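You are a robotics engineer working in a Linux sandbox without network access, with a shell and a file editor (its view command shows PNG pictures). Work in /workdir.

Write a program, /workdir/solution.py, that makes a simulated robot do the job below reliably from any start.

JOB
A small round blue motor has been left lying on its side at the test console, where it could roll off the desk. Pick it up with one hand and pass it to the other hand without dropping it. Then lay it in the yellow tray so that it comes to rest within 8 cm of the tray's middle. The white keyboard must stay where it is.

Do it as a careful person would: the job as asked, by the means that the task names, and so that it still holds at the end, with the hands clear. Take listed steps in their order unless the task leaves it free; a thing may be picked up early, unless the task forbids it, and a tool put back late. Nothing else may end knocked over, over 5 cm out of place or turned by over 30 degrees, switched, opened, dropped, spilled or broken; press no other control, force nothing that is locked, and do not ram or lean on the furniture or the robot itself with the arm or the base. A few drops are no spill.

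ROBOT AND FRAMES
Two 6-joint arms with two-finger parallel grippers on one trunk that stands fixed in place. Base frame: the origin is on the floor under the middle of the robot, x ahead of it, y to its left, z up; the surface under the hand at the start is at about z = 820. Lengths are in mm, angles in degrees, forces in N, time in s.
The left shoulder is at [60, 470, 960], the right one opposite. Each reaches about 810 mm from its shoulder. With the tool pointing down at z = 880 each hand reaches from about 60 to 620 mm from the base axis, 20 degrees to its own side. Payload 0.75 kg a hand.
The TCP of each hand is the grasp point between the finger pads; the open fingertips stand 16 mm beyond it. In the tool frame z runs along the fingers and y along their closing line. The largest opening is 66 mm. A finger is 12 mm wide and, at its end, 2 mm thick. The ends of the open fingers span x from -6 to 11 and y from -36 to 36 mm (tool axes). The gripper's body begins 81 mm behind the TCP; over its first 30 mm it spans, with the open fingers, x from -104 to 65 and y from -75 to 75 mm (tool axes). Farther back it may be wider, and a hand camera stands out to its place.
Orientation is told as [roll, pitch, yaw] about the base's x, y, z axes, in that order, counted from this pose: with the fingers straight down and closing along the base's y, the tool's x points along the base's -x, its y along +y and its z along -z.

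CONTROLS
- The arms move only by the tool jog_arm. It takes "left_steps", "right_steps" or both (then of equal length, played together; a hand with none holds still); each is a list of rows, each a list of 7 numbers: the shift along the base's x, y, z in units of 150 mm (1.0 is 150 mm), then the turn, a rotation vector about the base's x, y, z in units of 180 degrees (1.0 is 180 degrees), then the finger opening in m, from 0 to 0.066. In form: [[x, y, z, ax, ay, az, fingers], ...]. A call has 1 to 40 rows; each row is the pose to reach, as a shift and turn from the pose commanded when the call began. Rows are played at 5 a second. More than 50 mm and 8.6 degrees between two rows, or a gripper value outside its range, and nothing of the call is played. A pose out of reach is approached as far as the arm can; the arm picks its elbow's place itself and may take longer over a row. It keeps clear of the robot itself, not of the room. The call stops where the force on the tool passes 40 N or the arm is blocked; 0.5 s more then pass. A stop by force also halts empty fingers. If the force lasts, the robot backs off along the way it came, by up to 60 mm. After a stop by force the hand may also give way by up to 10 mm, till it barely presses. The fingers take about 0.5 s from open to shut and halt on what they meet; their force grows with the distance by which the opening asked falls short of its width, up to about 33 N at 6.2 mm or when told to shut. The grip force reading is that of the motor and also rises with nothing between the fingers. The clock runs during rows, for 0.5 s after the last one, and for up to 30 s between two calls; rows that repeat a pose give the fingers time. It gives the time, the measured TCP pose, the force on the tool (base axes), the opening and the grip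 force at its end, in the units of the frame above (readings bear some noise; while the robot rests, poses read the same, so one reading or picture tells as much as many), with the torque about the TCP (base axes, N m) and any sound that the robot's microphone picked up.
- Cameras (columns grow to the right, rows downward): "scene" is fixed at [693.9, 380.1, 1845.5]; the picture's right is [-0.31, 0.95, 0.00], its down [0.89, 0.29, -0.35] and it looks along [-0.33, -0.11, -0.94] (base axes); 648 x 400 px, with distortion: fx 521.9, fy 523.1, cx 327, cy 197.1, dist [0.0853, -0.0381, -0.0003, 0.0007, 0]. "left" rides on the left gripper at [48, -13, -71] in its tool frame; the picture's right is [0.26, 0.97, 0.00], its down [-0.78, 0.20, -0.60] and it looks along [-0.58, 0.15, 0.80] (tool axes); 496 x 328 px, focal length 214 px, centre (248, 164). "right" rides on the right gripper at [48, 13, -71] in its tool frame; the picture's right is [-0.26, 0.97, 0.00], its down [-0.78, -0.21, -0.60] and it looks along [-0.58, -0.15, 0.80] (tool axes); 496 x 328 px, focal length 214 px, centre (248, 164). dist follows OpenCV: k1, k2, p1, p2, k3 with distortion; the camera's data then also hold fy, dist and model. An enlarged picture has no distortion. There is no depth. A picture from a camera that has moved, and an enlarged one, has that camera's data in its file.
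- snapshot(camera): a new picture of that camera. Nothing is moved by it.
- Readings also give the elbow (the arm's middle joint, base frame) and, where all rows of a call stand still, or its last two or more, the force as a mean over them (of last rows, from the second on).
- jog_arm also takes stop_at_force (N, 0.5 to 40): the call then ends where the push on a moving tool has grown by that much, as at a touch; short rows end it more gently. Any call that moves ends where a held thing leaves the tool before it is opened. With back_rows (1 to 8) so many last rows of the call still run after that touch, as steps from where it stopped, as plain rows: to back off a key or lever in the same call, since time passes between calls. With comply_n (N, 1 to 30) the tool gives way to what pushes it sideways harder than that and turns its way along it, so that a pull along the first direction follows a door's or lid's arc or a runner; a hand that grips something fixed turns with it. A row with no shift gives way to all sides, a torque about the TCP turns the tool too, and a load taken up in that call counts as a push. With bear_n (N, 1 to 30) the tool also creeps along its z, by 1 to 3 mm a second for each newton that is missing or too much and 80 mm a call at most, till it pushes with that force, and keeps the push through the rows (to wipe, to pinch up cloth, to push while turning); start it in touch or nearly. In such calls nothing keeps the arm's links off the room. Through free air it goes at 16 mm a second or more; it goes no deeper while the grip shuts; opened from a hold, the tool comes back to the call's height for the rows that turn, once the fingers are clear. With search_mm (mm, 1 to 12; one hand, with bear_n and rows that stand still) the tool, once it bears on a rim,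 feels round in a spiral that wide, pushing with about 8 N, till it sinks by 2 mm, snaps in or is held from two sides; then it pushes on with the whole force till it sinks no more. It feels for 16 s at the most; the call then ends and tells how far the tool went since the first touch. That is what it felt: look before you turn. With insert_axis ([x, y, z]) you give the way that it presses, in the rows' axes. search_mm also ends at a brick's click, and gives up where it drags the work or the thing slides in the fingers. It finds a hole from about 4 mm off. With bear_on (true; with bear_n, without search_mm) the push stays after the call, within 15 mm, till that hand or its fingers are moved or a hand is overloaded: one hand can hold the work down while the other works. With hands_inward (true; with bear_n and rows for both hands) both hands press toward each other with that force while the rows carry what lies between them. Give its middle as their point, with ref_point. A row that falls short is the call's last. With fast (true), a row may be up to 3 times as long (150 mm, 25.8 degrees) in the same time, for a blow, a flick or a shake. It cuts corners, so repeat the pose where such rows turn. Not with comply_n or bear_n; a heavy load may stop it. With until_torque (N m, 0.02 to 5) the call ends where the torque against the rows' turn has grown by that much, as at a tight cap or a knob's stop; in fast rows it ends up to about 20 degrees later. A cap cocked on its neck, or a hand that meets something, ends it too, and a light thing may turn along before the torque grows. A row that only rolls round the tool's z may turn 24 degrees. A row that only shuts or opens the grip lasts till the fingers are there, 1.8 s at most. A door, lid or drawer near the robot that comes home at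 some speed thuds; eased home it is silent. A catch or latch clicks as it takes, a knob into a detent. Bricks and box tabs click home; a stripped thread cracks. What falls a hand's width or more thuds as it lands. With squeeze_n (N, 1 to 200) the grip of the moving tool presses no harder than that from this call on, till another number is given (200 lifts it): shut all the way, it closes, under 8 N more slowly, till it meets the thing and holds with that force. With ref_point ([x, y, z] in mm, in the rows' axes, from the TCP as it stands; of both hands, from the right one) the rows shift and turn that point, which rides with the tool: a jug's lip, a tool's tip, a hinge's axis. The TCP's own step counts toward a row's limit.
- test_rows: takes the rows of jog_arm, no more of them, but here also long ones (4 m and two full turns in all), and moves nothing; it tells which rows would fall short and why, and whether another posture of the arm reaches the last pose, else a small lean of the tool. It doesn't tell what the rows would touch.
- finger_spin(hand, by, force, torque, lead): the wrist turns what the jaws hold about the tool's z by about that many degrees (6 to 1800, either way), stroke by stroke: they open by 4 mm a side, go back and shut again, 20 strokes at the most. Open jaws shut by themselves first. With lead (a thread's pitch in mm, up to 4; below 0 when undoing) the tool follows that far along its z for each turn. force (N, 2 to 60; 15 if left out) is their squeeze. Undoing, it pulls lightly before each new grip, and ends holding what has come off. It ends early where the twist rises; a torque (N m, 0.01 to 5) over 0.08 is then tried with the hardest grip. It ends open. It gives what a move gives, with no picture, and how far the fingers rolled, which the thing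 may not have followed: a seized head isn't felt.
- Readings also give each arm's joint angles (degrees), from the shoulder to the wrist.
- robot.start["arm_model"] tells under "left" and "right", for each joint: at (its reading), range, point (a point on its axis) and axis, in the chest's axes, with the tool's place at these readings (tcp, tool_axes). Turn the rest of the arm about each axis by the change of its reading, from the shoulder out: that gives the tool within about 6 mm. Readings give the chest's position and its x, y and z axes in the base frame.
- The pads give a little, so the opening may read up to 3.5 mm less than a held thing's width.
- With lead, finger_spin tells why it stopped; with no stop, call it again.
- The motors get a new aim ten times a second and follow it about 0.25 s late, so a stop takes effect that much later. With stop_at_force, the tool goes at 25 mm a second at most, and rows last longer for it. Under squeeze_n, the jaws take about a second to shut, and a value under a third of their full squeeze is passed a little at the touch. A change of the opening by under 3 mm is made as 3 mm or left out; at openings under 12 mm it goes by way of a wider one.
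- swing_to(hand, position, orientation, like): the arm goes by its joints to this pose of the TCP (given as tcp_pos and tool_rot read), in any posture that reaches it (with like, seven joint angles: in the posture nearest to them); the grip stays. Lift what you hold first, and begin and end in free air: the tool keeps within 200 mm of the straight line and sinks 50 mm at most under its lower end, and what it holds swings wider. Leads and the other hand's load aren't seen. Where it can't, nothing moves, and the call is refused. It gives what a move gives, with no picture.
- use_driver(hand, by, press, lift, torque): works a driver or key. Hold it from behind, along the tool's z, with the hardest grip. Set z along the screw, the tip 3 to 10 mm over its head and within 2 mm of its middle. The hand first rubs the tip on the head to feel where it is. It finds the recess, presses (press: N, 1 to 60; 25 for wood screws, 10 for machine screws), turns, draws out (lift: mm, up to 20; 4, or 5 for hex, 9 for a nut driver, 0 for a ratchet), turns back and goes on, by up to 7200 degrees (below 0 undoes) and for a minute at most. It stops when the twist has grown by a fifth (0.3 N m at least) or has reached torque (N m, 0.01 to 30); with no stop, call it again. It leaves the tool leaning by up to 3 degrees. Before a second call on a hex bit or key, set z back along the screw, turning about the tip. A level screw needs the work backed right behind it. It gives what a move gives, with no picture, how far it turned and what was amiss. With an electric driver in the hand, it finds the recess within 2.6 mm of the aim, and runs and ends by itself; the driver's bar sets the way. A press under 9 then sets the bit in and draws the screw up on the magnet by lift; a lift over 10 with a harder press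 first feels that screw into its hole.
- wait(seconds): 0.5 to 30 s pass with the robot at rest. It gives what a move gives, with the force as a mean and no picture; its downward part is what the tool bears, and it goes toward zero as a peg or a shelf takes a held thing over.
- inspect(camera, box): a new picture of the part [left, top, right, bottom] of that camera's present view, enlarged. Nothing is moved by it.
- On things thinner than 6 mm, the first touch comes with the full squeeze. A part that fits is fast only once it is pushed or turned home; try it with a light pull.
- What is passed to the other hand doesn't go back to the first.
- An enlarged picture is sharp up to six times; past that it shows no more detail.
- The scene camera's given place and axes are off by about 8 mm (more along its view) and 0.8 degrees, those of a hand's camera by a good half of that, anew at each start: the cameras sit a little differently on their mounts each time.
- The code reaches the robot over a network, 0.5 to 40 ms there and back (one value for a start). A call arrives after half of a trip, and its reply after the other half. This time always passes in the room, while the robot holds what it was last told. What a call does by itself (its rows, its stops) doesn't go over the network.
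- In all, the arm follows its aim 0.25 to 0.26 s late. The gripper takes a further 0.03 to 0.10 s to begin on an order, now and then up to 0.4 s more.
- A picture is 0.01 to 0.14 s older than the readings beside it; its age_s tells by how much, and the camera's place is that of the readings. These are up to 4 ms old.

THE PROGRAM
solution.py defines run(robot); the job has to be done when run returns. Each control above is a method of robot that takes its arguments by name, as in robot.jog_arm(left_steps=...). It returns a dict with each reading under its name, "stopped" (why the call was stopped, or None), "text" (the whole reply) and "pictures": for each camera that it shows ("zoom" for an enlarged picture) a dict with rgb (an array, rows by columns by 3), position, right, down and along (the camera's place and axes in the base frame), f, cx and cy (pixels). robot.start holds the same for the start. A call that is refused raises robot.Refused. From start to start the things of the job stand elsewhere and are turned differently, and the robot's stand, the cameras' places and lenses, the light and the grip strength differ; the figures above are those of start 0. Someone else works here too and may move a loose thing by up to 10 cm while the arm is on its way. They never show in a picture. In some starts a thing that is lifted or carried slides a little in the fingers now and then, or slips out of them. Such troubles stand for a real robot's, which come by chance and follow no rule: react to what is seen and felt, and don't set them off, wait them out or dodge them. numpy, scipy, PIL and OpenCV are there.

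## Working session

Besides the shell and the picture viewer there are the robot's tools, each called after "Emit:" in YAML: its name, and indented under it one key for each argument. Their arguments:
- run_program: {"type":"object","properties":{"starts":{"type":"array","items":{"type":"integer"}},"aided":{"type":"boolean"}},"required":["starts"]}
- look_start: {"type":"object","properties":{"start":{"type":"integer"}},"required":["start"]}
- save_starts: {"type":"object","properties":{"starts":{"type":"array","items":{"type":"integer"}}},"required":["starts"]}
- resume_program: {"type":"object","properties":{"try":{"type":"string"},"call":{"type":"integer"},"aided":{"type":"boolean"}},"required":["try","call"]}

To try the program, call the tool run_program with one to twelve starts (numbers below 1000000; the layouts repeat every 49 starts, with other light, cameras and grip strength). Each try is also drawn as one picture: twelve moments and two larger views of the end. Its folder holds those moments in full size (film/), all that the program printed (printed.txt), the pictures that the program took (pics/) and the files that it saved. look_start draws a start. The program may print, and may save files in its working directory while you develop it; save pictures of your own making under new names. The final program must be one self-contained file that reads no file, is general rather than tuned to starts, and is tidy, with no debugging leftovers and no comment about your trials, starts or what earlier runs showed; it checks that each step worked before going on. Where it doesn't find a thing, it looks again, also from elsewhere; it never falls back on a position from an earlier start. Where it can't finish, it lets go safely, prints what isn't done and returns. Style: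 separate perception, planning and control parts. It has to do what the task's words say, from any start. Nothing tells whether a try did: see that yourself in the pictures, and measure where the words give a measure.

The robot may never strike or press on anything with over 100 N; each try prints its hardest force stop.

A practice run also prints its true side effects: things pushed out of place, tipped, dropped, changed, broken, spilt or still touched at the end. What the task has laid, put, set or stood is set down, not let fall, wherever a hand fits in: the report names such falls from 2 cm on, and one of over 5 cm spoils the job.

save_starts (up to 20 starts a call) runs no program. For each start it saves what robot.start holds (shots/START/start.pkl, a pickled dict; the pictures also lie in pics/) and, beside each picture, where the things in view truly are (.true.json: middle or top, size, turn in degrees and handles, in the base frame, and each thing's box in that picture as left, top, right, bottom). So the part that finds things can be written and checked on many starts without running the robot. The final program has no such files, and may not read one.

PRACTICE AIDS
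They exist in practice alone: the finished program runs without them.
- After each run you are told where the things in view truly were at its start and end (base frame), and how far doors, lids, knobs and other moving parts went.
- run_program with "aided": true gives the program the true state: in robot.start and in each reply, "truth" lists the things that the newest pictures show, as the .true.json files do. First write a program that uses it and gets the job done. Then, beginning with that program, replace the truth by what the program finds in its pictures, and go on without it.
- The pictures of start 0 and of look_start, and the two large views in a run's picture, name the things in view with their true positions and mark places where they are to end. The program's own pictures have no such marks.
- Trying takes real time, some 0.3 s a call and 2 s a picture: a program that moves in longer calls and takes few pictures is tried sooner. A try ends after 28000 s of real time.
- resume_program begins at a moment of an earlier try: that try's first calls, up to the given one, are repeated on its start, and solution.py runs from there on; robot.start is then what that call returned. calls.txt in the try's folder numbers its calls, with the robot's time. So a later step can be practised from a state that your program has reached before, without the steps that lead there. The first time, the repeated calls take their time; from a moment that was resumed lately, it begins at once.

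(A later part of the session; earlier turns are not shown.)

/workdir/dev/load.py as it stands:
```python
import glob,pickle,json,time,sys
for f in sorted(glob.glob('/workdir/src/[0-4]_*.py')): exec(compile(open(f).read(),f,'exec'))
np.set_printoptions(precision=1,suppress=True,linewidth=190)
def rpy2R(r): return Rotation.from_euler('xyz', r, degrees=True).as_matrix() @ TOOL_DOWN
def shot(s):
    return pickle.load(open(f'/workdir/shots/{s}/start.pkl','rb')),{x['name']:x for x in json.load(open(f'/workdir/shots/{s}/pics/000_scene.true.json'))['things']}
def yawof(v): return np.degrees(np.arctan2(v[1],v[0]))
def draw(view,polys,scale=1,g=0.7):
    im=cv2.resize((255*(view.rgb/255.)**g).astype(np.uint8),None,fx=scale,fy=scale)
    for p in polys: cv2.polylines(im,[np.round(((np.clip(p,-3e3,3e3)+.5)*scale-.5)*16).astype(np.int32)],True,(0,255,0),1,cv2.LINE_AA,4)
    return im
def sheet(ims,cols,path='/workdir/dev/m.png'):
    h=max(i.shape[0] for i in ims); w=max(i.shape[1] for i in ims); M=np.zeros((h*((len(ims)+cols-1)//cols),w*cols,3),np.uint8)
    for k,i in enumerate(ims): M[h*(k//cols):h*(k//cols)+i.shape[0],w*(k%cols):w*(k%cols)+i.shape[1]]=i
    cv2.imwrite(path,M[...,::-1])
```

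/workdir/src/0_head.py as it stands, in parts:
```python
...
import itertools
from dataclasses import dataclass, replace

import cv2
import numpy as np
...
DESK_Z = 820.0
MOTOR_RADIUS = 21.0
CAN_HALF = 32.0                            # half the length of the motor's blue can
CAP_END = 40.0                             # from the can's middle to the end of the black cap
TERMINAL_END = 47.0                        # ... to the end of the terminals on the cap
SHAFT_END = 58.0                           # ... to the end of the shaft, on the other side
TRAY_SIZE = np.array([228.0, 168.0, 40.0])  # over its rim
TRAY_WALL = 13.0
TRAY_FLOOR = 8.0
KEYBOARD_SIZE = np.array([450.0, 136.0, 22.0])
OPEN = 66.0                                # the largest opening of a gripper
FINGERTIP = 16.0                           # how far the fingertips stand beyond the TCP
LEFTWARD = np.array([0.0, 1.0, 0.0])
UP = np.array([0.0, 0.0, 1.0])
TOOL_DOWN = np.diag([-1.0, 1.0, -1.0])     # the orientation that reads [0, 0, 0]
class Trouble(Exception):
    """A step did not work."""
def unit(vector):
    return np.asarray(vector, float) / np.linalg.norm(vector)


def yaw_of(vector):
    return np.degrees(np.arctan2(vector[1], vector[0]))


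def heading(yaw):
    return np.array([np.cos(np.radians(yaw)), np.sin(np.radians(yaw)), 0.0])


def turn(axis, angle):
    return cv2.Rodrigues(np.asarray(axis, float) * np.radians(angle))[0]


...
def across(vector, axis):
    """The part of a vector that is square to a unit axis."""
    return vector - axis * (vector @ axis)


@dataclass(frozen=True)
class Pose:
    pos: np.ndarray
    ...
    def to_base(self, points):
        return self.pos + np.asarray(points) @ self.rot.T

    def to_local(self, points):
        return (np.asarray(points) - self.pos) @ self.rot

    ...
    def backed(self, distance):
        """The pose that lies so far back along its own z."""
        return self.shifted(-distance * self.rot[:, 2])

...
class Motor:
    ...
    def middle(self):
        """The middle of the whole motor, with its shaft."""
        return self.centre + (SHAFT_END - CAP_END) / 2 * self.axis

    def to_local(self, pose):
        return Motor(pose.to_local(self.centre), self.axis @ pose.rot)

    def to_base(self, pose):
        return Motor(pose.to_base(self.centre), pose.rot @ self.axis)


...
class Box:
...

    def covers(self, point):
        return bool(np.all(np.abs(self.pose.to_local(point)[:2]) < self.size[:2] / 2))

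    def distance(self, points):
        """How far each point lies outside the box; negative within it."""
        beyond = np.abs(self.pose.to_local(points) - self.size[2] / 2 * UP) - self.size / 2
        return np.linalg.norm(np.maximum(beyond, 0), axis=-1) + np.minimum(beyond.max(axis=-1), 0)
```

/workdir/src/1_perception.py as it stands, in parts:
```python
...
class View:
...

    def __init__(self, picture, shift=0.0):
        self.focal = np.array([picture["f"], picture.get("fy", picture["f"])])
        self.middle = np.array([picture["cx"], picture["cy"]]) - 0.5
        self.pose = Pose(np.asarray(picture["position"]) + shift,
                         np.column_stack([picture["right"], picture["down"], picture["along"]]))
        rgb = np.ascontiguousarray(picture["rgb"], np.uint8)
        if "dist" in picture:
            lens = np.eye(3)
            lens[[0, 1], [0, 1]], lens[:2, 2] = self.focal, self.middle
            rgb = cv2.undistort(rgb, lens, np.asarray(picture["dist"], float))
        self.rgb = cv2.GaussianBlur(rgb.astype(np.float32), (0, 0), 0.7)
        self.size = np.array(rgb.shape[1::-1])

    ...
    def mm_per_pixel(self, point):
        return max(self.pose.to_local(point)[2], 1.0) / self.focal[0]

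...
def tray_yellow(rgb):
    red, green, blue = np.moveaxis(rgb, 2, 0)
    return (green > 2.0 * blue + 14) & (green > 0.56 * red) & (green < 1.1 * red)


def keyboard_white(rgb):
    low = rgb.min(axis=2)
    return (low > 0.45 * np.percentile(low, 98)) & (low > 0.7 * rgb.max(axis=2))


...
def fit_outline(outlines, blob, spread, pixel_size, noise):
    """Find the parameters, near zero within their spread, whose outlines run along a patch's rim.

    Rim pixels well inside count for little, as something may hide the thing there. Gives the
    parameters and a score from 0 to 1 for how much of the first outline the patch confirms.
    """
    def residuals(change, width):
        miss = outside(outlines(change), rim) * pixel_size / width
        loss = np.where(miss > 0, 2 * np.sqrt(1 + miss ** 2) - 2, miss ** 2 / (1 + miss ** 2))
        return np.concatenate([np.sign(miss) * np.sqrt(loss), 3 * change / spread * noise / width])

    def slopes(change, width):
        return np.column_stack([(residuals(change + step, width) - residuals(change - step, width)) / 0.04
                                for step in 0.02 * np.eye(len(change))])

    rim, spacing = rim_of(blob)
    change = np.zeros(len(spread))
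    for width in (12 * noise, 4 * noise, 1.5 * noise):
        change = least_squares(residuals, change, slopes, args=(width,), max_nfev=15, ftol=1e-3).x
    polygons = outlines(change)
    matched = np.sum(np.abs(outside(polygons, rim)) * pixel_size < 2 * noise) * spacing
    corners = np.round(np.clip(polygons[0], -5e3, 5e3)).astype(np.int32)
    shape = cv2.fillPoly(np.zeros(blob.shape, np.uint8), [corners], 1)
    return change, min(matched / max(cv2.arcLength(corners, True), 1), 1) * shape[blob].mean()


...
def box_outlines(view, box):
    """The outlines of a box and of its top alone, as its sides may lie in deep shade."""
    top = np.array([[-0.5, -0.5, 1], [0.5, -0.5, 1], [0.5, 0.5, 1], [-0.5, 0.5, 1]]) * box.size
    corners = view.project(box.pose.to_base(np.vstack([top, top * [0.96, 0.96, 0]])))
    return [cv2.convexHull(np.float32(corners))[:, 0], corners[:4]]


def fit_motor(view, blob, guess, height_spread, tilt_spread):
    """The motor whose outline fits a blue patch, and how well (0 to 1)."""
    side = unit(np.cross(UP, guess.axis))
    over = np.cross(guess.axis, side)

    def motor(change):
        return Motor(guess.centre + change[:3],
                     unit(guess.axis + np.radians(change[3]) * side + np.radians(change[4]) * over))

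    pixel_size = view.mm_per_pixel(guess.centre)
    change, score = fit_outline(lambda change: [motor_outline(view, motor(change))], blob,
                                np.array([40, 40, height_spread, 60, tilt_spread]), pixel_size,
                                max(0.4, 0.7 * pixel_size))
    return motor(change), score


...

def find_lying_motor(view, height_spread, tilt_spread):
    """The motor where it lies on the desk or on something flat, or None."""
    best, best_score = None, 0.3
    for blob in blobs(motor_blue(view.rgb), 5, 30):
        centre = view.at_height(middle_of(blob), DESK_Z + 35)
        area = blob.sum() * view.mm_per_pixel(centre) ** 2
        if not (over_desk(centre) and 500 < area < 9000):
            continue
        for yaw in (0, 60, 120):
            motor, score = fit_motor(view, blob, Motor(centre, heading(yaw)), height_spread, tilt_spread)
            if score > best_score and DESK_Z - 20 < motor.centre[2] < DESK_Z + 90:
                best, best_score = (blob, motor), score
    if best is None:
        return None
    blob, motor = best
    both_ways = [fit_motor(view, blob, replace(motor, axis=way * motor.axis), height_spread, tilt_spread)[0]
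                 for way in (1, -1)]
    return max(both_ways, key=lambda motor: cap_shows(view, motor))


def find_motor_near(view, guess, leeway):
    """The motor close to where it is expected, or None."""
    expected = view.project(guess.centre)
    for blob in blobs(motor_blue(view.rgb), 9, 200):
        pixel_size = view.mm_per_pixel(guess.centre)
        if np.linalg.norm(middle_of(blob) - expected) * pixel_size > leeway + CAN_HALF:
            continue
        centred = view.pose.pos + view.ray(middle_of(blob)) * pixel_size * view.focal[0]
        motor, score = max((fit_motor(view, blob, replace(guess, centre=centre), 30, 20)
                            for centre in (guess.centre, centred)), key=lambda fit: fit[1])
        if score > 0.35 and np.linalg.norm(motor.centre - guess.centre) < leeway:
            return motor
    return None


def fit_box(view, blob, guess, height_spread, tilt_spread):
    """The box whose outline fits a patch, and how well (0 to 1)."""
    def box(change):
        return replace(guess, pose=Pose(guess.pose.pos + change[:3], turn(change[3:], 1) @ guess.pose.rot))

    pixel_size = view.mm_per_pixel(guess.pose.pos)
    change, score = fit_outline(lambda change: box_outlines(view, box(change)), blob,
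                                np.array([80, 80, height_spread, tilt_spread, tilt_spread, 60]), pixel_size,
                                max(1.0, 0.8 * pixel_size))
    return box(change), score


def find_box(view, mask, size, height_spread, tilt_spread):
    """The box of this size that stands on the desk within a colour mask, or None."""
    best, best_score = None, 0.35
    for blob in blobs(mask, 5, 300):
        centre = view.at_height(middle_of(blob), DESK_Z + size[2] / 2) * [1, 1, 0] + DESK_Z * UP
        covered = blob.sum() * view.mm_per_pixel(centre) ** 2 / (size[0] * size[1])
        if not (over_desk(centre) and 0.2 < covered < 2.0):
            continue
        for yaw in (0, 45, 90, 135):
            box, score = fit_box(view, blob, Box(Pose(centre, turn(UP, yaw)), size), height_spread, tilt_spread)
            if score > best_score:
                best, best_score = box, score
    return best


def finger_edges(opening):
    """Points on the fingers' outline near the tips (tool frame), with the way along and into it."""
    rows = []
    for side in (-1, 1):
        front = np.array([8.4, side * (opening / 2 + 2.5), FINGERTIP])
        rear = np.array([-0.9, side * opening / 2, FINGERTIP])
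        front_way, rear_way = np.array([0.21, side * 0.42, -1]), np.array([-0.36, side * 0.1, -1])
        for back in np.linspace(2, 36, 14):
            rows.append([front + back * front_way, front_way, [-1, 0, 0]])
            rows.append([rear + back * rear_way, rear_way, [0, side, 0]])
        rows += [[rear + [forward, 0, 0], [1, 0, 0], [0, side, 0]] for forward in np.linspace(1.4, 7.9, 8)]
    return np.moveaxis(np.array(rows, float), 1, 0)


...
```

```bash
cd /workdir && cp src/2_planning.py dev/old_planning.txt && python3 - <<'E'
import re
h=open('src/0_head.py').read()
h=h.replace('''@dataclass(frozen=True)
class Pose:''','''def minimise(residuals, start, step, rounds, bounds=(-np.inf, np.inf)):
    """The parameters with the least squared residuals, and that sum; slopes are taken over a step."""
    def slopes(values):
        return np.column_stack([(residuals(values + change) - residuals(values - change)) / (2 * step)
                                for change in step * np.eye(len(values))])

    fit = least_squares(residuals, np.asarray(start, float), slopes, bounds, max_nfev=rounds, ftol=1e-3)
    return fit.x, 2 * fit.cost


@dataclass(frozen=True)
class Pose:''')
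open('src/0_head.py','w').write(h)
p=open('src/1_perception.py').read()
p=p.replace('''    def slopes(change, width):
        return np.column_stack([(residuals(change + step, width) - residuals(change - step, width)) / 0.04
                                for step in 0.02 * np.eye(len(change))])

''','')
p=p.replace("change = least_squares(residuals, change, slopes, args=(width,), max_nfev=15, ftol=1e-3).x","change = minimise(partial(residuals, width=width), change, 0.02, 15)[0]")
p=p.replace('''    def __init__(self, picture, shift=0.0):
''','''    def __init__(self, picture, shift=None):
        """A hand's camera comes with the shift to its true place; the fixed camera has none."""
        self.height_doubt, self.tilt_doubt = (3.0, 1.0) if shift is None else (25.0, 6.0)
''')
p=p.replace('''np.asarray(picture["position"]) + shift,''','''np.asarray(picture["position"]) + (0.0 if shift is None else shift),''')
p=p.replace('''def fit_motor(view, blob, guess, height_spread, tilt_spread):''','''def fit_motor(view, blob, guess):''')
p=p.replace('''np.array([40, 40, height_spread, 60, tilt_spread]), pixel_size,
                                max(0.4, 0.7 * pixel_size))''','''np.array([40, 40, view.height_doubt, 60, 3 * view.tilt_doubt]), pixel_size,
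                                max(0.4, 0.7 * pixel_size))''')
p=p.replace("def find_lying_motor(view, height_spread, tilt_spread):","def find_lying_motor(view):")
p=p.replace("heading(yaw)), height_spread, tilt_spread)","heading(yaw)))")
p=p.replace('''way * motor.axis), height_spread, tilt_spread)[0]
                 for way in (1, -1)]''','''way * motor.axis))[0] for way in (1, -1)]''')
p=p.replace("replace(guess, centre=centre), 30, 20)","replace(guess, centre=centre))")
p=p.replace("def fit_box(view, blob, guess, height_spread, tilt_spread):","def fit_box(view, blob, guess):")
p=p.replace('''    pixel_size = view.mm_per_pixel(guess.pose.pos)
    change, score = fit_outline(lambda change: box_outlines(view, box(change)), blob,
                                np.array([80, 80, height_spread, tilt_spread, tilt_spread, 60]), pixel_size,
                                max(1.0, 0.8 * pixel_size))''','''    pixel_size = view.mm_per_pixel(guess.pose.pos)
    spread = np.array([80, 80, view.height_doubt, view.tilt_doubt, view.tilt_doubt, 60])
    change, score = fit_outline(lambda change: box_outlines(view, box(change)), blob, spread, pixel_size,
                                max(1.0, 0.8 * pixel_size))''')
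p=p.replace("def find_box(view, mask, size, height_spread, tilt_spread):","def find_box(view, mask, size):")
p=p.replace("turn(UP, yaw)), size), height_spread, tilt_spread)","turn(UP, yaw)), size))")
p=p.replace('''def finger_edges(opening):''','''def find_tray(view):
    return find_box(view, tray_yellow(view.rgb), TRAY_SIZE)


def find_keyboard(view):
    return find_box(view, keyboard_white(view.rgb), KEYBOARD_SIZE)


def finger_edges(opening):''')
open('src/1_perception.py','w').write(p)
h=open('src/0_head.py').read()
h=h.replace("from dataclasses import dataclass, replace\n","from dataclasses import dataclass, replace\nfrom functools import partial\n")
h=h.replace('''    def covers(self, point):''','''    def standing(self, height):
        """The same box, set level at a height."""
        pos = np.append(self.pose.pos[:2], height)
        return Box(Pose(pos, turn(UP, yaw_of(self.pose.rot[:, 0]))), self.size)

    def covers(self, point):''')
open('src/0_head.py','w').write(h)
E
cat > src/2_planning.py <<'E'
# ======================================================================================
# Planning
# ======================================================================================

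GRIP_POINT = np.array([2.5, 0.0, 0.0])     # the middle of the finger pads, in the tool frame
GRIP_SPOT = 18.0                           # each hand grips about so far from the middle of the body
BODY_MIDDLE = -2.0                         # along the motor's axis, from the can's middle
STANDOFF = 45.0                            # from where a hand closes in on the motor
CARRY = 62.0                               # how high the motor is lifted
PASS_HEIGHT = 105.0                        # of the motor's axis over the desk as it is passed
LET_GO = 54.0                              # the opening that frees the motor


def lack(value, enough):
    """By how much a value falls short."""
    return np.maximum(enough - value, 0)


class ArmModel:
    """An arm's kinematics, with the elbow up and the wrist unflipped."""

    UPPER_ARM = np.array([59.55, 0.0, 300.0])
    FOREARM = 300.0
    HAND = 199.7
    SPAN = 588.0                           # shoulder to wrist; beyond it, friction reads as a collision
    LOW = np.array([-100.0, -45.0, -90.0, -160.0, 14.0, -165.0])
    HIGH = np.array([100.0, 67.0, 150.0, 160.0, 118.0, 165.0])

    def __init__(self, shoulder):
        self.shoulder = np.asarray(shoulder, float)
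        self.side = np.sign(self.shoulder[1])

    def pose(self, joints):
        swing = turn(UP, -self.side * joints[0])
        elbow = self.shoulder + swing @ turn(LEFTWARD, joints[1]) @ self.UPPER_ARM
        forearm = swing @ turn(LEFTWARD, joints[1] + joints[2])
        tool = (forearm @ turn(UP, -self.side * joints[3]) @ turn(LEFTWARD, joints[4])
                @ turn(UP, -self.side * joints[5]))
        return Pose(elbow + self.FOREARM * forearm[:, 2] + self.HAND * tool[:, 2], tool)

    def wrist(self, pose):
        return pose.backed(self.HAND).pos - self.shoulder

    def joints(self, pose):
        """The joint angles for a pose; a pose too far away gives a straight elbow."""
        wrist = self.wrist(pose)
        span, upper = np.linalg.norm(wrist), np.linalg.norm(self.UPPER_ARM)
        crank = np.degrees(np.arctan2(self.UPPER_ARM[0], self.UPPER_ARM[2]))
        slope, rise, bend = np.degrees(np.arccos(np.clip([
            wrist[2] / span,
            (upper ** 2 + span ** 2 - self.FOREARM ** 2) / (2 * upper * span),
            (span ** 2 - upper ** 2 - self.FOREARM ** 2) / (2 * upper * self.FOREARM)], -1, 1)))
        swing, shoulder, elbow = yaw_of(wrist), slope - rise - crank, bend + crank
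        rest = (turn(UP, swing) @ turn(LEFTWARD, shoulder + elbow)).T @ pose.rot
        return np.array([-self.side * swing, shoulder, elbow, -self.side * yaw_of(rest[:, 2]),
                         np.degrees(np.arccos(np.clip(rest[2, 2], -1, 1))),
                         -self.side * yaw_of([-rest[2, 0], rest[2, 1]])])

    def room(self, pose):
        """How far a pose keeps within each limit of the arm, in about degrees."""
        joints = self.joints(pose)
        stretch = (self.SPAN - np.linalg.norm(self.wrist(pose))) / 1.5
        return np.append(np.minimum(joints - self.LOW, self.HIGH - joints), stretch)

    def reaches(self, *poses):
        return all(self.room(pose).min() >= 0 for pose in poses)

    def strain(self, pose):
        """Residuals that grow as the arm nears its limits."""
        room = self.room(pose)
        return lack(room, 12) / 3.5 + 2 * lack(room, 3)

    def within_reach(self, pose):
        """The pose, drawn toward the shoulder if it would stretch the arm."""
        wrist = self.wrist(pose)
        return pose.shifted(-lack(self.SPAN - 1, np.linalg.norm(wrist)) * unit(wrist))

    def lifted(self, pose, height):
        return self.within_reach(pose.shifted(height * UP))

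    def outward(self, point):
        return unit(across(point - self.shoulder, UP))

    def sag(self, joints, loaded):
        """By how much the soft joints yield to the arm's weight and that of the motor."""
        upper = (turn(LEFTWARD, joints[1]) @ self.UPPER_ARM)[0]
        fore = self.FOREARM * np.sin(np.radians(joints[1] + joints[2]))
        hand = self.HAND * self.pose(joints).rot[:, 2] @ heading(-self.side * joints[0])
        shoulder = 3.67 * upper + 2.57 * fore + 0.33 * hand + 0.5 * loaded * (upper + fore + hand)
        return np.array([0, shoulder, fore + 0.6 * hand + 0.4 * loaded * (fore + hand), 0, 0, 0]) / 1000


def finger_points(opening):
    """Points along the edges of both fingers, in the tool frame."""
    back = np.arange(0.0, 70.0, 4.0)
    return np.vstack([np.column_stack([x, side * (opening / 2 + thickness), FINGERTIP - back])
                      for side in (-1, 1)
                      for x in (-0.9 - 0.36 * back, 8.4 + np.maximum(0.21 * back, 0.8 * back - 30))
                      for thickness in (0.1 * back, np.minimum(2.5 + 0.42 * back, 24))])


BODY_POINTS = np.array(
    [[x, y, z] for x in (-25, 25) for y in np.linspace(-75, 75, 13) for z in (-81, -111)]
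    + [[x, y, z] for x, z in ((55, -65), (60, -72), (66, -80), (42, -75)) for y in np.linspace(-24, 24, 5)]
    + [[x, y, z] for x in np.linspace(-104, -40, 5) for y in (-25, 0, 25) for z in (-81, -140)]
    + [[x, y, -200] for x in (-40, 40) for y in (-40, 40)], float)


def hand_points(opening):
    return np.vstack([finger_points(opening), BODY_POINTS])


def motor_points(motor):
    """Points on the motor's surface, in the frame in which it is given."""
    spoke = unit(np.cross(motor.axis, np.eye(3)[np.abs(motor.axis).argmin()]))
    ring = np.array([turn(motor.axis, angle) @ spoke for angle in range(0, 360, 15)])
    rings = ((-TERMINAL_END, 14), (-CAP_END, MOTOR_RADIUS), (0, MOTOR_RADIUS), (CAN_HALF, MOTOR_RADIUS),
             (SHAFT_END - 12, 3), (SHAFT_END, 3))
    return np.vstack([motor.centre + along * motor.axis + radius * ring for along, radius in rings])


@dataclass(frozen=True)
class Desk:
    """The desk top with the things that a hand must keep clear of."""

    tray: Box
    keyboard: Box | None
    height: float = DESK_Z

    def shifted(self, shift):
        return Desk(self.tray.shifted(shift), self.keyboard and self.keyboard.shifted(shift),
                    self.height + shift[2])

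    def level_at(self, point):
        """The height of what a thing would lie on there."""
        if self.tray.covers(point):
            return self.height + TRAY_FLOOR
        return self.height + (KEYBOARD_SIZE[2] if self.keyboard and self.keyboard.covers(point) else 0)

    def wall_gap(self, points):
        """The least distance from some points to the tray's walls."""
        local = self.tray.pose.to_local(points)
        beyond = np.abs(local[:, :2]) - (TRAY_SIZE[:2] - TRAY_WALL) / 2
        sideways = np.abs(beyond.max(axis=1)) - TRAY_WALL / 2
        over = local[:, 2] - TRAY_SIZE[2]
        return np.min(np.hypot(lack(0, sideways), lack(0, over)) - lack(np.maximum(sideways, over), 0))

    def gap(self, points):
        """The least distance from some points to the desk and what stands on it."""
        solids = [Box(self.tray.pose, np.append(TRAY_SIZE[:2], TRAY_FLOOR)), self.keyboard]
        return min(points[:, 2].min() - self.height, self.wall_gap(points),
                   *(solid.distance(points).min() for solid in solids if solid))


@dataclass(frozen=True)
class Grasp:
    """How a hand holds the motor near one of its ends."""

    end: int                               # the hand leaves free the shaft's end (1) or the cap's (-1)
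    camera: int                            # its camera is on the free side (1) or the other (-1)
    lean: float                            # of the tool, away from the free end
    spin: float = 0.0                      # about the motor's axis, from straight above
    depth: float = 2.0                     # of the grip point beyond that axis
    opening: float = OPEN
    spot: float = GRIP_SPOT

    def pose(self, motor):
        free = self.end * motor.axis
        inward = turn(free, self.spin) @ unit(across(-UP, free))
        cos, sin = np.cos(np.radians(self.lean)), np.sin(np.radians(self.lean))
        x, z = self.camera * (cos * free - sin * inward), cos * inward + sin * free
        rot = np.column_stack([x, np.cross(z, x), z])
        grip = motor.centre + BODY_MIDDLE * motor.axis - self.spot * free + self.depth * inward
        return Pose(grip - rot @ GRIP_POINT, rot)


def free_end(held):
    """Which end of a held motor (tool frame) stands out of the hand."""
    return 1 if held.centre @ held.axis + BODY_MIDDLE > GRIP_POINT @ held.axis else -1


def holding_pose(held, motor, spin):
    """The tool pose that brings a held motor (tool frame) to a place, with the hand so far round it."""
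    def frame(axis, inward):
        return np.column_stack([axis, inward, np.cross(axis, inward)])

    inward = turn(motor.axis, spin) @ unit(across(-UP, motor.axis))
    rot = frame(motor.axis, inward) @ frame(held.axis, unit(across(UP, held.axis))).T
    return Pose(motor.centre - rot @ held.centre, rot)


def sighting_pose(model, grasp, motor):
    """Where the hand's camera sees all of the motor, turned as for the grasp."""
    rot = grasp.pose(motor).rot
    return model.within_reach(Pose(motor.centre - rot @ [-8.0, 0.0, 105.0], rot))


def plan_pick(model, motor, desk, to_pass_on):
    """A grasp for the lying motor and its cost, or None. One to pass on leaves the taker room."""
    camera, best_lean = (1, 20) if to_pass_on else (-1, 30)

    def gaps(grasp):
        pose = grasp.pose(motor)
        fingers = min(desk.gap(pose.backed(back).to_base(finger_points(grasp.opening))) for back in (0, 25))
        return fingers, desk.gap(pose.to_base(BODY_POINTS))

    def residuals(values, end):
        grasp = Grasp(end, camera, *values)
        fingers, body = gaps(grasp)
        return np.array([(grasp.lean - best_lean) / 6, grasp.spin / 12, (2 - grasp.depth) / 2.5,
                         (OPEN - grasp.opening) / 6, 0.6 * lack(fingers, 5), 2 * lack(fingers, 2),
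                         lack(body, 25) / 6, lack(body, 10), *model.strain(grasp.pose(motor))])

    plans = []
    for end, spin in itertools.product((1, -1), (-20, 20)):
        values, cost = minimise(partial(residuals, end=end), [best_lean, spin, 0, 62], 0.25, 25,
                                ([-5, -40, -8, 52], [45, 40, 2, OPEN]))
        grasp = Grasp(end, camera, *values)
        fingers, body = gaps(grasp)
        if model.reaches(grasp.pose(motor)) and fingers > -1 and body > 5:
            plans.append((grasp, cost))
    return min(plans, key=lambda plan: plan[1], default=None)


def plan_lay(model, held, desk):
    """The tool pose that lays the held motor in the tray, near its middle, and its cost; or None."""
    tray, floor = desk.tray.pose, desk.height + TRAY_FLOOR
    body, fingers = motor_points(held), finger_points(LET_GO)
    points = np.vstack([body, fingers, BODY_POINTS])

    def pose_for(values):
        x, y, yaw, spin, pitch = values
        axis = unit(heading(yaw) + np.tan(np.radians(pitch)) * UP)
        pose = holding_pose(held, Motor(tray.to_base([x, y, 0]) - MIDDLE * axis, axis), spin)
        return pose.shifted((floor - pose.to_base(body)[:, 2].min()) * UP)

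    def gaps(pose):
        return (min(desk.wall_gap(model.lifted(pose, height).to_base(points)) for height in (0, 12, 24)),
                pose.to_base(fingers)[:, 2].min() - floor)

    def residuals(values):
        x, y, yaw, spin, pitch = values
        pose = pose_for(values)
        walls, tips = gaps(pose)
        room_to_roll = np.sin(np.radians(yaw - yaw_of(tray.rot[:, 0])))
        return np.array([x / 16, y / 16, lack(60, np.hypot(x, y)), room_to_roll, spin / 8, pitch / 3,
                         lack(walls, 20) / 3.5, lack(walls, 9), lack(tips, 2) / 2, *model.strain(pose)])

    ahead = yaw_of(free_end(held) * model.outward(tray.pos))
    plans = [minimise(residuals, [0, 0, ahead + skew, 0, 0], 0.25, 25,
                      ([-70, -70, -720, -25, -14], [70, 70, 720, 25, 14])) for skew in (-40, 0, 40)]
    values, cost = min(plans, key=lambda plan: plan[1])
    pose = pose_for(values)
    return (pose, cost) if model.reaches(pose) and gaps(pose)[0] > 3 else None


def plan_taker_grasp(model, end, desk):
    """The grasp with which an arm can best lay the motor in the tray, or None; far trays need more lean."""
    def cost(grasp):
        motor = Motor(np.zeros(3), heading(0))
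        plan = plan_lay(model, motor.to_local(grasp.pose(motor)), desk)
        return plan[1] + ((grasp.lean - 30) / 10) ** 2 if plan else np.inf

    best, least = None, np.inf
    for grasp in (Grasp(end, -1, lean, depth=depth) for lean, depth in ((30, 2), (38, 0), (46, -2), (54, -2))):
        now = cost(grasp)
        if now > least:
            break
        if now < least:
            best, least = grasp, now
    return best


def plan_pass(giver, taker, held, grasp, desk):
    """Where the giver offers the motor, low over the tray or near it, and the taker's grasp there."""
    end = free_end(held)

    def meeting(values):
        x, y, height, skew, dip = values
        motor = Motor(np.array([x, y, desk.height + height]), end * heading(180 + giver.side * skew))
        take = replace(grasp, spin=giver.side * (90 - dip))
        return holding_pose(held, motor, end * take.spin), take, take.pose(motor)

    def residuals(values):
        x, y, height, skew, dip = values
        offer, _, taking = meeting(values)
        gap = min(desk.gap(pose.to_base(hand_points(OPEN))) for pose in (offer, taking))
        return np.array([*([x, y] - desk.tray.pose.pos[:2]) / 25, (height - PASS_HEIGHT) / 5, (skew - 30) / 12,
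                         (dip - 30) / 4, lack(gap, 35) / 4, *giver.strain(offer), *taker.strain(taking),
                         *giver.strain(offer.backed(90)), *taker.strain(taking.backed(100))])

    offer, take, taking = meeting(minimise(residuals, [500, 0, PASS_HEIGHT, 30, 30], 0.25, 25)[0])
    return (offer, take) if giver.reaches(offer) and taker.reaches(taking) else None


def plan_take(giver_pose, motor, grasp):
    """The taker's grasp, as near the motor's middle as the giver's fingers allow; or None."""
    giver = cKDTree(giver_pose.to_base(np.vstack([hand_points(2 * MOTOR_RADIUS), finger_points(LET_GO)])))

    def gap(spot):
        pose = replace(grasp, spot=spot).pose(motor)
        return giver.query(np.vstack([pose.backed(back).to_base(hand_points(opening)) for back, opening in
                                      ((0, 2 * MOTOR_RADIUS), (0, 54), (0, OPEN), (20, OPEN))]))[0].min()

    spot = min(range(10, 25), key=lambda spot: (spot - 10) ** 2 / 50 + (lack(gap(spot), 17) / 3) ** 2)
    return replace(grasp, spot=spot) if gap(spot) > 5 else None


def plan_look(model, target, distance):
    """A pose from which the hand's camera sees a point from about so far, over its fingertips."""
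    def pose_for(values):
        tilt, far = values
        rot = turn(UP, yaw_of(model.outward(target))) @ turn(LEFTWARD, -tilt) @ TOOL_DOWN
        return Pose(target - rot @ ([48, 0, -71] + far * unit([-0.3, 0, 0.95])), rot)

    def residuals(values):
        return np.array([(values[0] - 25) / 10, (values[1] - distance) / 20, *model.strain(pose_for(values))])

    return model.within_reach(pose_for(minimise(residuals, [25, distance], 0.25, 20)[0]))


def plan_route(model, start, goal, points, desk):
    """Postures along a way between two postures that arches over the things on the desk."""
    shares = np.linspace(0, 1, 25)
    direct = [model.pose(start + share * (goal - start)) for share in shares]
    wanted = min(30, *(desk.gap(pose.to_base(points)) - 3 for pose in (direct[0], direct[-1])))
    for arch in (0, 20, 40, 70, 110):
        poses = [model.lifted(pose, arch * np.sin(np.pi * share)) for pose, share in zip(direct, shares)]
        if min(desk.gap(pose.to_base(points)) for pose in poses) >= wanted:
            return [model.joints(pose) for pose in poses]
    raise Trouble("there is no clear way for the hand")


E
python3 - <<'E'
h=open('/workdir/src/0_head.py').read()
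h=h.replace('''TRAY_SIZE = np''','''MIDDLE = (SHAFT_END - CAP_END) / 2         # ... to the middle of the whole motor
TRAY_SIZE = np''',1)
h=h.replace('''        """The middle of the whole motor, with its shaft."""
        return self.centre + (SHAFT_END - CAP_END) / 2 * self.axis''','''        return self.centre + MIDDLE * self.axis''')
open('/workdir/src/0_head.py','w').write(h)
E
cat > dev/t_plan.py <<'E'
exec(open('/workdir/dev/load.py').read())
L,R=ArmModel([60,470,960]),ArmModel([60,-470,960])
for s in map(int,sys.argv[1:]) if sys.argv[1:] else range(39):
    d,T=shot(s); t0=time.time()
    bx=lambda n,sz:Box(Pose(np.array([*T[n]['centre'][:2],820.]),turn(UP,T[n]['yaw'])),sz)
    desk=Desk(bx('hold tray',TRAY_SIZE),bx('keyboard',KEYBOARD_SIZE)); m=Motor(np.array(T['small motor']['centre'])+[0,9,0],np.array([0,-1.,0]))
    g=plan_pick(L,m,desk,True); t1=time.time()
    if g is None: print(s,'no pick'); continue
    g=g[0]; P=g.pose(m); held=m.to_local(P)
    o=f"{s} x{m.centre[0]:.0f} e{g.end} a{g.lean:.0f} t{g.spin:.0f} d{g.depth:.0f} w{g.opening:.0f} q{L.joints(P)[2]:.0f} g{desk.gap(P.to_base(finger_points(g.opening))):.1f}"
    tg=plan_taker_grasp(R,-free_end(held),desk); t2=time.time()
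    if tg is None: print(o,'no taker grasp'); continue
    pp=plan_pass(L,R,held,tg,desk)
    if pp is None: print(o,'no pass'); continue
    offer,tk=pp; mm=held.to_base(offer); tk=plan_take(offer,mm,tk)
    if tk is None: print(o,'no take'); continue
    Q=tk.pose(mm); o+=f" | pass {mm.centre.round()} {yawof(mm.axis):.0f} s{tk.spin:.0f} a{tk.lean} sp{tk.spot} g{cKDTree(offer.to_base(hand_points(42))).query(Q.to_base(hand_points(42)))[0].min():.0f} {desk.gap(offer.to_base(hand_points(66))):.0f} {desk.gap(Q.to_base(hand_points(66))):.0f}"
    h2=mm.to_local(Q); t3=time.time(); lay=plan_lay(R,h2,desk)
    if lay is None: print(o,'no lay'); continue
    lay,c=lay; ml=h2.to_base(lay).to_local(desk.tray.pose)
    lk=plan_look(L,desk.tray.pose.to_base([0,0,50]),400)
    print(o,f"| lay {ml.middle()[:2].round()} y{yawof(ml.axis):.0f} p{np.degrees(np.arcsin(ml.axis[2])):.0f} q{R.joints(lay)[2]:.0f} w{desk.wall_gap(lay.to_base(np.vstack([motor_points(h2),hand_points(LET_GO)]))):.0f} f{lay.to_base(finger_points(LET_GO))[:,2].min()-828:.1f} c{c:.0f}",'| lg %.0f'%cKDTree(lk.to_base(hand_points(66))).query(R.lifted(lay,CARRY).to_base(hand_points(42)))[0].min(),'| %.1f %.1f %.1f'%(t1-t0,t2-t1,time.time()-t3))
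E
python3 dev/t_plan.py
```

```text
0 x614 e1 a25 t4 d-1 w65 q49 g3.6 | pass [487. -38. 928.] -154 s59 a30 sp20 g15 33 33 | lay [ 0. -0.] y-180 p-0 q73 w22 f2.2 c0 | lg 124 | 0.2 0.3 0.1
1 x605 e1 a20 t-0 d0 w65 q57 g4.3 | pass [552.  41. 928.] -151 s58 a38 sp21 g16 34 33 | lay [-14.   3.] y-154 p2 q47 w13 f6.7 c7 | lg 135 | 0.2 0.6 0.2
2 x549 e1 a20 t-0 d0 w65 q75 g4.3 | pass [568.   8. 929.] -145 s58 a38 sp21 g16 32 32 | lay [-2.  1.] y-130 p3 q50 w16 f5.5 c3 | lg 121 | 0.2 0.5 0.2
3 x610 e1 a20 t-0 d0 w65 q54 g4.3 | pass [587.  43. 930.] -145 s58 a46 sp20 g14 34 31 | lay [-26.  -7.] y-148 p4 q43 w8 f10.2 c27 | lg 135 | 0.2 0.7 0.2
4 x649 e1 a28 t13 d-4 w62 q47 g2.2 | pass [550. -48. 929.] -136 s59 a30 sp20 g15 32 32 | lay [ 2. -3.] y8 p-0 q51 w19 f1.9 c0 | lg 93 | 0.2 0.3 0.2
5 x601 e1 a20 t0 d1 w65 q54 g4.3 | pass [570.  -3. 929.] -143 s59 a38 sp21 g15 32 32 | lay [-1.  8.] y-152 p2 q48 w15 f6.3 c3 | lg 133 | 0.2 0.5 0.2
6 x600 e1 a20 t-0 d0 w65 q54 g4.3 | pass [559. -21. 929.] -143 s59 a30 sp19 g15 33 32 | lay [-7.  6.] y-149 p-1 q49 w17 f1.4 c2 | lg 129 | 0.2 0.3 0.1
7 x669 e1 a25 t15 d-5 w61 q47 g2.0 | pass [558.  30. 928.] -150 s60 a30 sp20 g16 33 33 | lay [31.  4.] y29 p-9 q43 w6 f4.3 c44 | lg 134 | 0.2 0.4 0.2
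8 x639 e1 a25 t8 d-2 w64 q49 g3.0 | pass [572.  18. 929.] -143 s59 a38 sp21 g15 33 33 | lay [-21.  -3.] y-158 p-1 q43 w7 f5.0 c26 | lg 138 | 0.1 0.6 0.2
9 x605 e1 a24 t2 d-0 w66 q50 g4.0 | pass [535. -35. 929.] -145 s59 a30 sp20 g15 32 32 | lay [ 0. -0.] y0 p-0 q55 w22 f2.2 c0 | lg 112 | 0.1 0.3 0.1
10 x638 e1 a23 t5 d-2 w65 q49 g3.4 | pass [548.  58. 928.] -154 s59 a30 sp20 g15 33 33 | lay [-21.  -3.] y-142 p-6 q44 w9 f2.2 c21 | lg 143 | 0.1 0.4 0.2
11 x607 e1 a20 t-0 d0 w65 q56 g4.3 | pass [490.  60. 929.] -150 s58 a30 sp19 g15 33 32 | lay [-1. -4.] y-98 p1 q50 w18 f2.0 c2 | lg 153 | 0.2 0.3 0.2
12 x543 e1 a20 t0 d0 w65 q77 g4.3 | pass [557.  18. 928.] -150 s58 a38 sp21 g16 33 33 | lay [-1. -8.] y36 p2 q48 w16 f4.8 c4 | lg 138 | 0.2 0.5 0.2
13 x653 e1 a26 t11 d-4 w63 q48 g2.4 | pass [562.  67. 929.] -152 s59 a38 sp21 g15 33 32 | lay [17. 10.] y52 p-1 q43 w5 f2.6 c46 | lg 142 | 0.2 0.6 0.2
14 x619 e1 a25 t4 d-1 w65 q49 g3.6 | pass [514.   2. 929.] -150 s58 a30 sp20 g15 33 32 | lay [-1.  2.] y-174 p-0 q51 w20 f2.1 c0 | lg 110 | 0.1 0.3 0.1
15 x619 e1 a27 t7 d-2 w65 q49 g3.2 | pass [533. -39. 927.] -142 s58 a30 sp20 g15 37 33 | lay [2. 5.] y-12 p-0 q50 w19 f2.2 c0 | lg 166 | 0.1 0.3 0.1
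16 x655 e1 a26 t12 d-4 w62 q48 g2.3 | pass [512.  34. 928.] -151 s58 a30 sp20 g15 33 33 | lay [-1. -4.] y-96 p0 q50 w18 f1.9 c1 | lg 162 | 0.2 0.3 0.2
17 x663 e1 a26 t14 d-5 w61 q47 g2.0 | pass [556.  19. 928.] -147 s59 a30 sp20 g15 33 33 | lay [-22.  -2.] y-147 p-6 q45 w9 f2.5 c19 | lg 136 | 0.2 0.3 0.2
18 x650 e1 a28 t14 d-4 w62 q47 g2.1 | pass [474. -62. 927.] -150 s58 a30 sp20 g15 36 34 | lay [ 0. -0.] y-0 p0 q76 w22 f2.2 c0 | lg 161 | 0.2 0.2 0.1
19 x659 e1 a29 t16 d-5 w60 q47 g2.0 | pass [569. -15. 930.] -136 s59 a38 sp20 g15 34 31 | lay [-6. -1.] y-119 p3 q49 w15 f6.6 c5 | lg 135 | 0.2 0.4 0.2
20 x569 e1 a20 t-0 d0 w65 q65 g4.4 | pass [516. -25. 928.] -151 s58 a30 sp19 g15 33 33 | lay [-0.  0.] y0 p-0 q56 w22 f2.2 c0 | lg 97 | 0.2 0.2 0.1
21 x600 e1 a23 t1 d0 w66 q50 g4.2 | pass [517. -14. 929.] -150 s58 a30 sp20 g15 33 32 | lay [ 2. -4.] y10 p-0 q51 w19 f2.0 c0 | lg 91 | 0.2 0.3 0.2
22 x599 e1 a23 t1 d0 w66 q50 g4.2 | pass [568. -24. 929.] -137 s59 a38 sp21 g15 32 33 | lay [-2. -1.] y7 p3 q51 w18 f6.8 c1 | lg 131 | 0.2 0.4 0.1
23 x550 e1 a20 t-0 d0 w65 q74 g4.3 | pass [515.  32. 929.] -151 s58 a30 sp19 g15 33 33 | lay [-4. -4.] y-112 p1 q50 w18 f1.4 c2 | lg 154 | 0.2 0.3 0.2
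24 x583 e1 a20 t-0 d0 w65 q55 g4.3 | pass [499. -67. 929.] -151 s58 a30 sp19 g15 33 33 | lay [-0. -0.] y-0 p0 q70 w22 f2.2 c0 | lg 84 | 0.2 0.3 0.1
25 x642 e1 a24 t6 d-2 w65 q49 g3.2 | pass [589.  45. 933.] -142 s57 a54 sp19 g15 45 30 no lay
26 x538 e1 a20 t0 d0 w65 q78 g4.3 | pass [445. -17. 927.] -149 s58 a30 sp19 g15 37 34 | lay [-0.  0.] y0 p0 q71 w22 f2.2 c0 | lg 160 | 0.2 0.2 0.1
27 x664 e1 a29 t18 d-6 w59 q47 g1.9 | pass [569. -24. 929.] -134 s58 a38 sp19 g15 34 32 | lay [16.  7.] y10 p1 q46 w10 f5.6 c12 | lg 137 | 0.2 0.5 0.1
28 x539 e1 a20 t0 d0 w65 q78 g4.3 | pass [506. -25. 928.] -150 s58 a30 sp19 g15 33 33 | lay [-0.  0.] y-0 p-0 q59 w22 f2.2 c0 | lg 98 | 0.2 0.2 0.1
29 x538 e-1 a20 t0 d1 w66 q59 g4.3 | pass [503.  24. 929.] 29 s58 a30 sp19 g15 33 33 | lay [ 2. -6.] y-167 p-1 q50 w18 f2.2 c1 | lg 98 | 0.2 0.3 0.1
30 x619 e1 a27 t7 d-2 w65 q49 g3.2 | pass [492. -64. 927.] -149 s58 a30 sp20 g15 37 34 | lay [-0. -0.] y180 p0 q66 w22 f2.2 c0 | lg 161 | 0.1 0.3 0.1
31 x619 e1 a22 t1 d0 w66 q50 g4.1 | pass [543.  31. 929.] -152 s58 a38 sp21 g15 33 32 | lay [-2.  4.] y-136 p3 q50 w17 f5.7 c3 | lg 134 | 0.1 0.5 0.2
32 x669 e1 a28 t17 d-6 w59 q47 g1.9 | pass [568.  -2. 929.] -139 s59 a38 sp20 g15 33 32 | lay [ 5. -1.] y33 p1 q46 w12 f4.5 c9 | lg 137 | 0.2 0.6 0.2
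33 x702 e1 a33 t28 d-8 w52 q43 g1.1 | pass [523. -11. 928.] -147 s59 a30 sp18 g15 33 33 | lay [-3.  5.] y-169 p-0 q51 w20 f2.0 c0 | lg 104 | 0.2 0.2 0.1
34 x605 e1 a24 t2 d-0 w66 q50 g4.0 | pass [530. -43. 929.] -145 s59 a30 sp20 g15 33 33 | lay [-0.  0.] y-180 p-0 q62 w22 f2.2 c0 | lg 123 | 0.1 0.3 0.1
35 x715 e1 a33 t28 d-8 w52 q42 g1.0 | pass [558.  31. 927.] -143 s59 a38 sp17 g15 33 33 | lay [ 6. -7.] y-66 p3 q48 w14 f6.3 c6 | lg 141 | 0.2 0.5 0.2
36 x650 e1 a24 t8 d-3 w64 q48 g2.9 | pass [528.  48. 928.] -152 s58 a38 sp21 g15 33 32 | lay [ 1. -4.] y43 p3 q50 w17 f5.5 c3 | lg 136 | 0.1 0.5 0.2
37 x600 e1 a20 t-0 d1 w65 q59 g4.3 | pass [500.  88. 928.] -152 s58 a38 sp21 g16 33 33 | lay [8. 0.] y48 p2 q47 w14 f4.4 c6 | lg 147 | 0.2 0.6 0.2
38 x597 e1 a23 t0 d0 w66 q50 g4.3 | pass [555. -48. 930.] -136 s60 a30 sp20 g15 32 33 | lay [ 4. -8.] y24 p0 q50 w19 f2.0 c1 | lg 114 | 0.2 0.3 0.1
```

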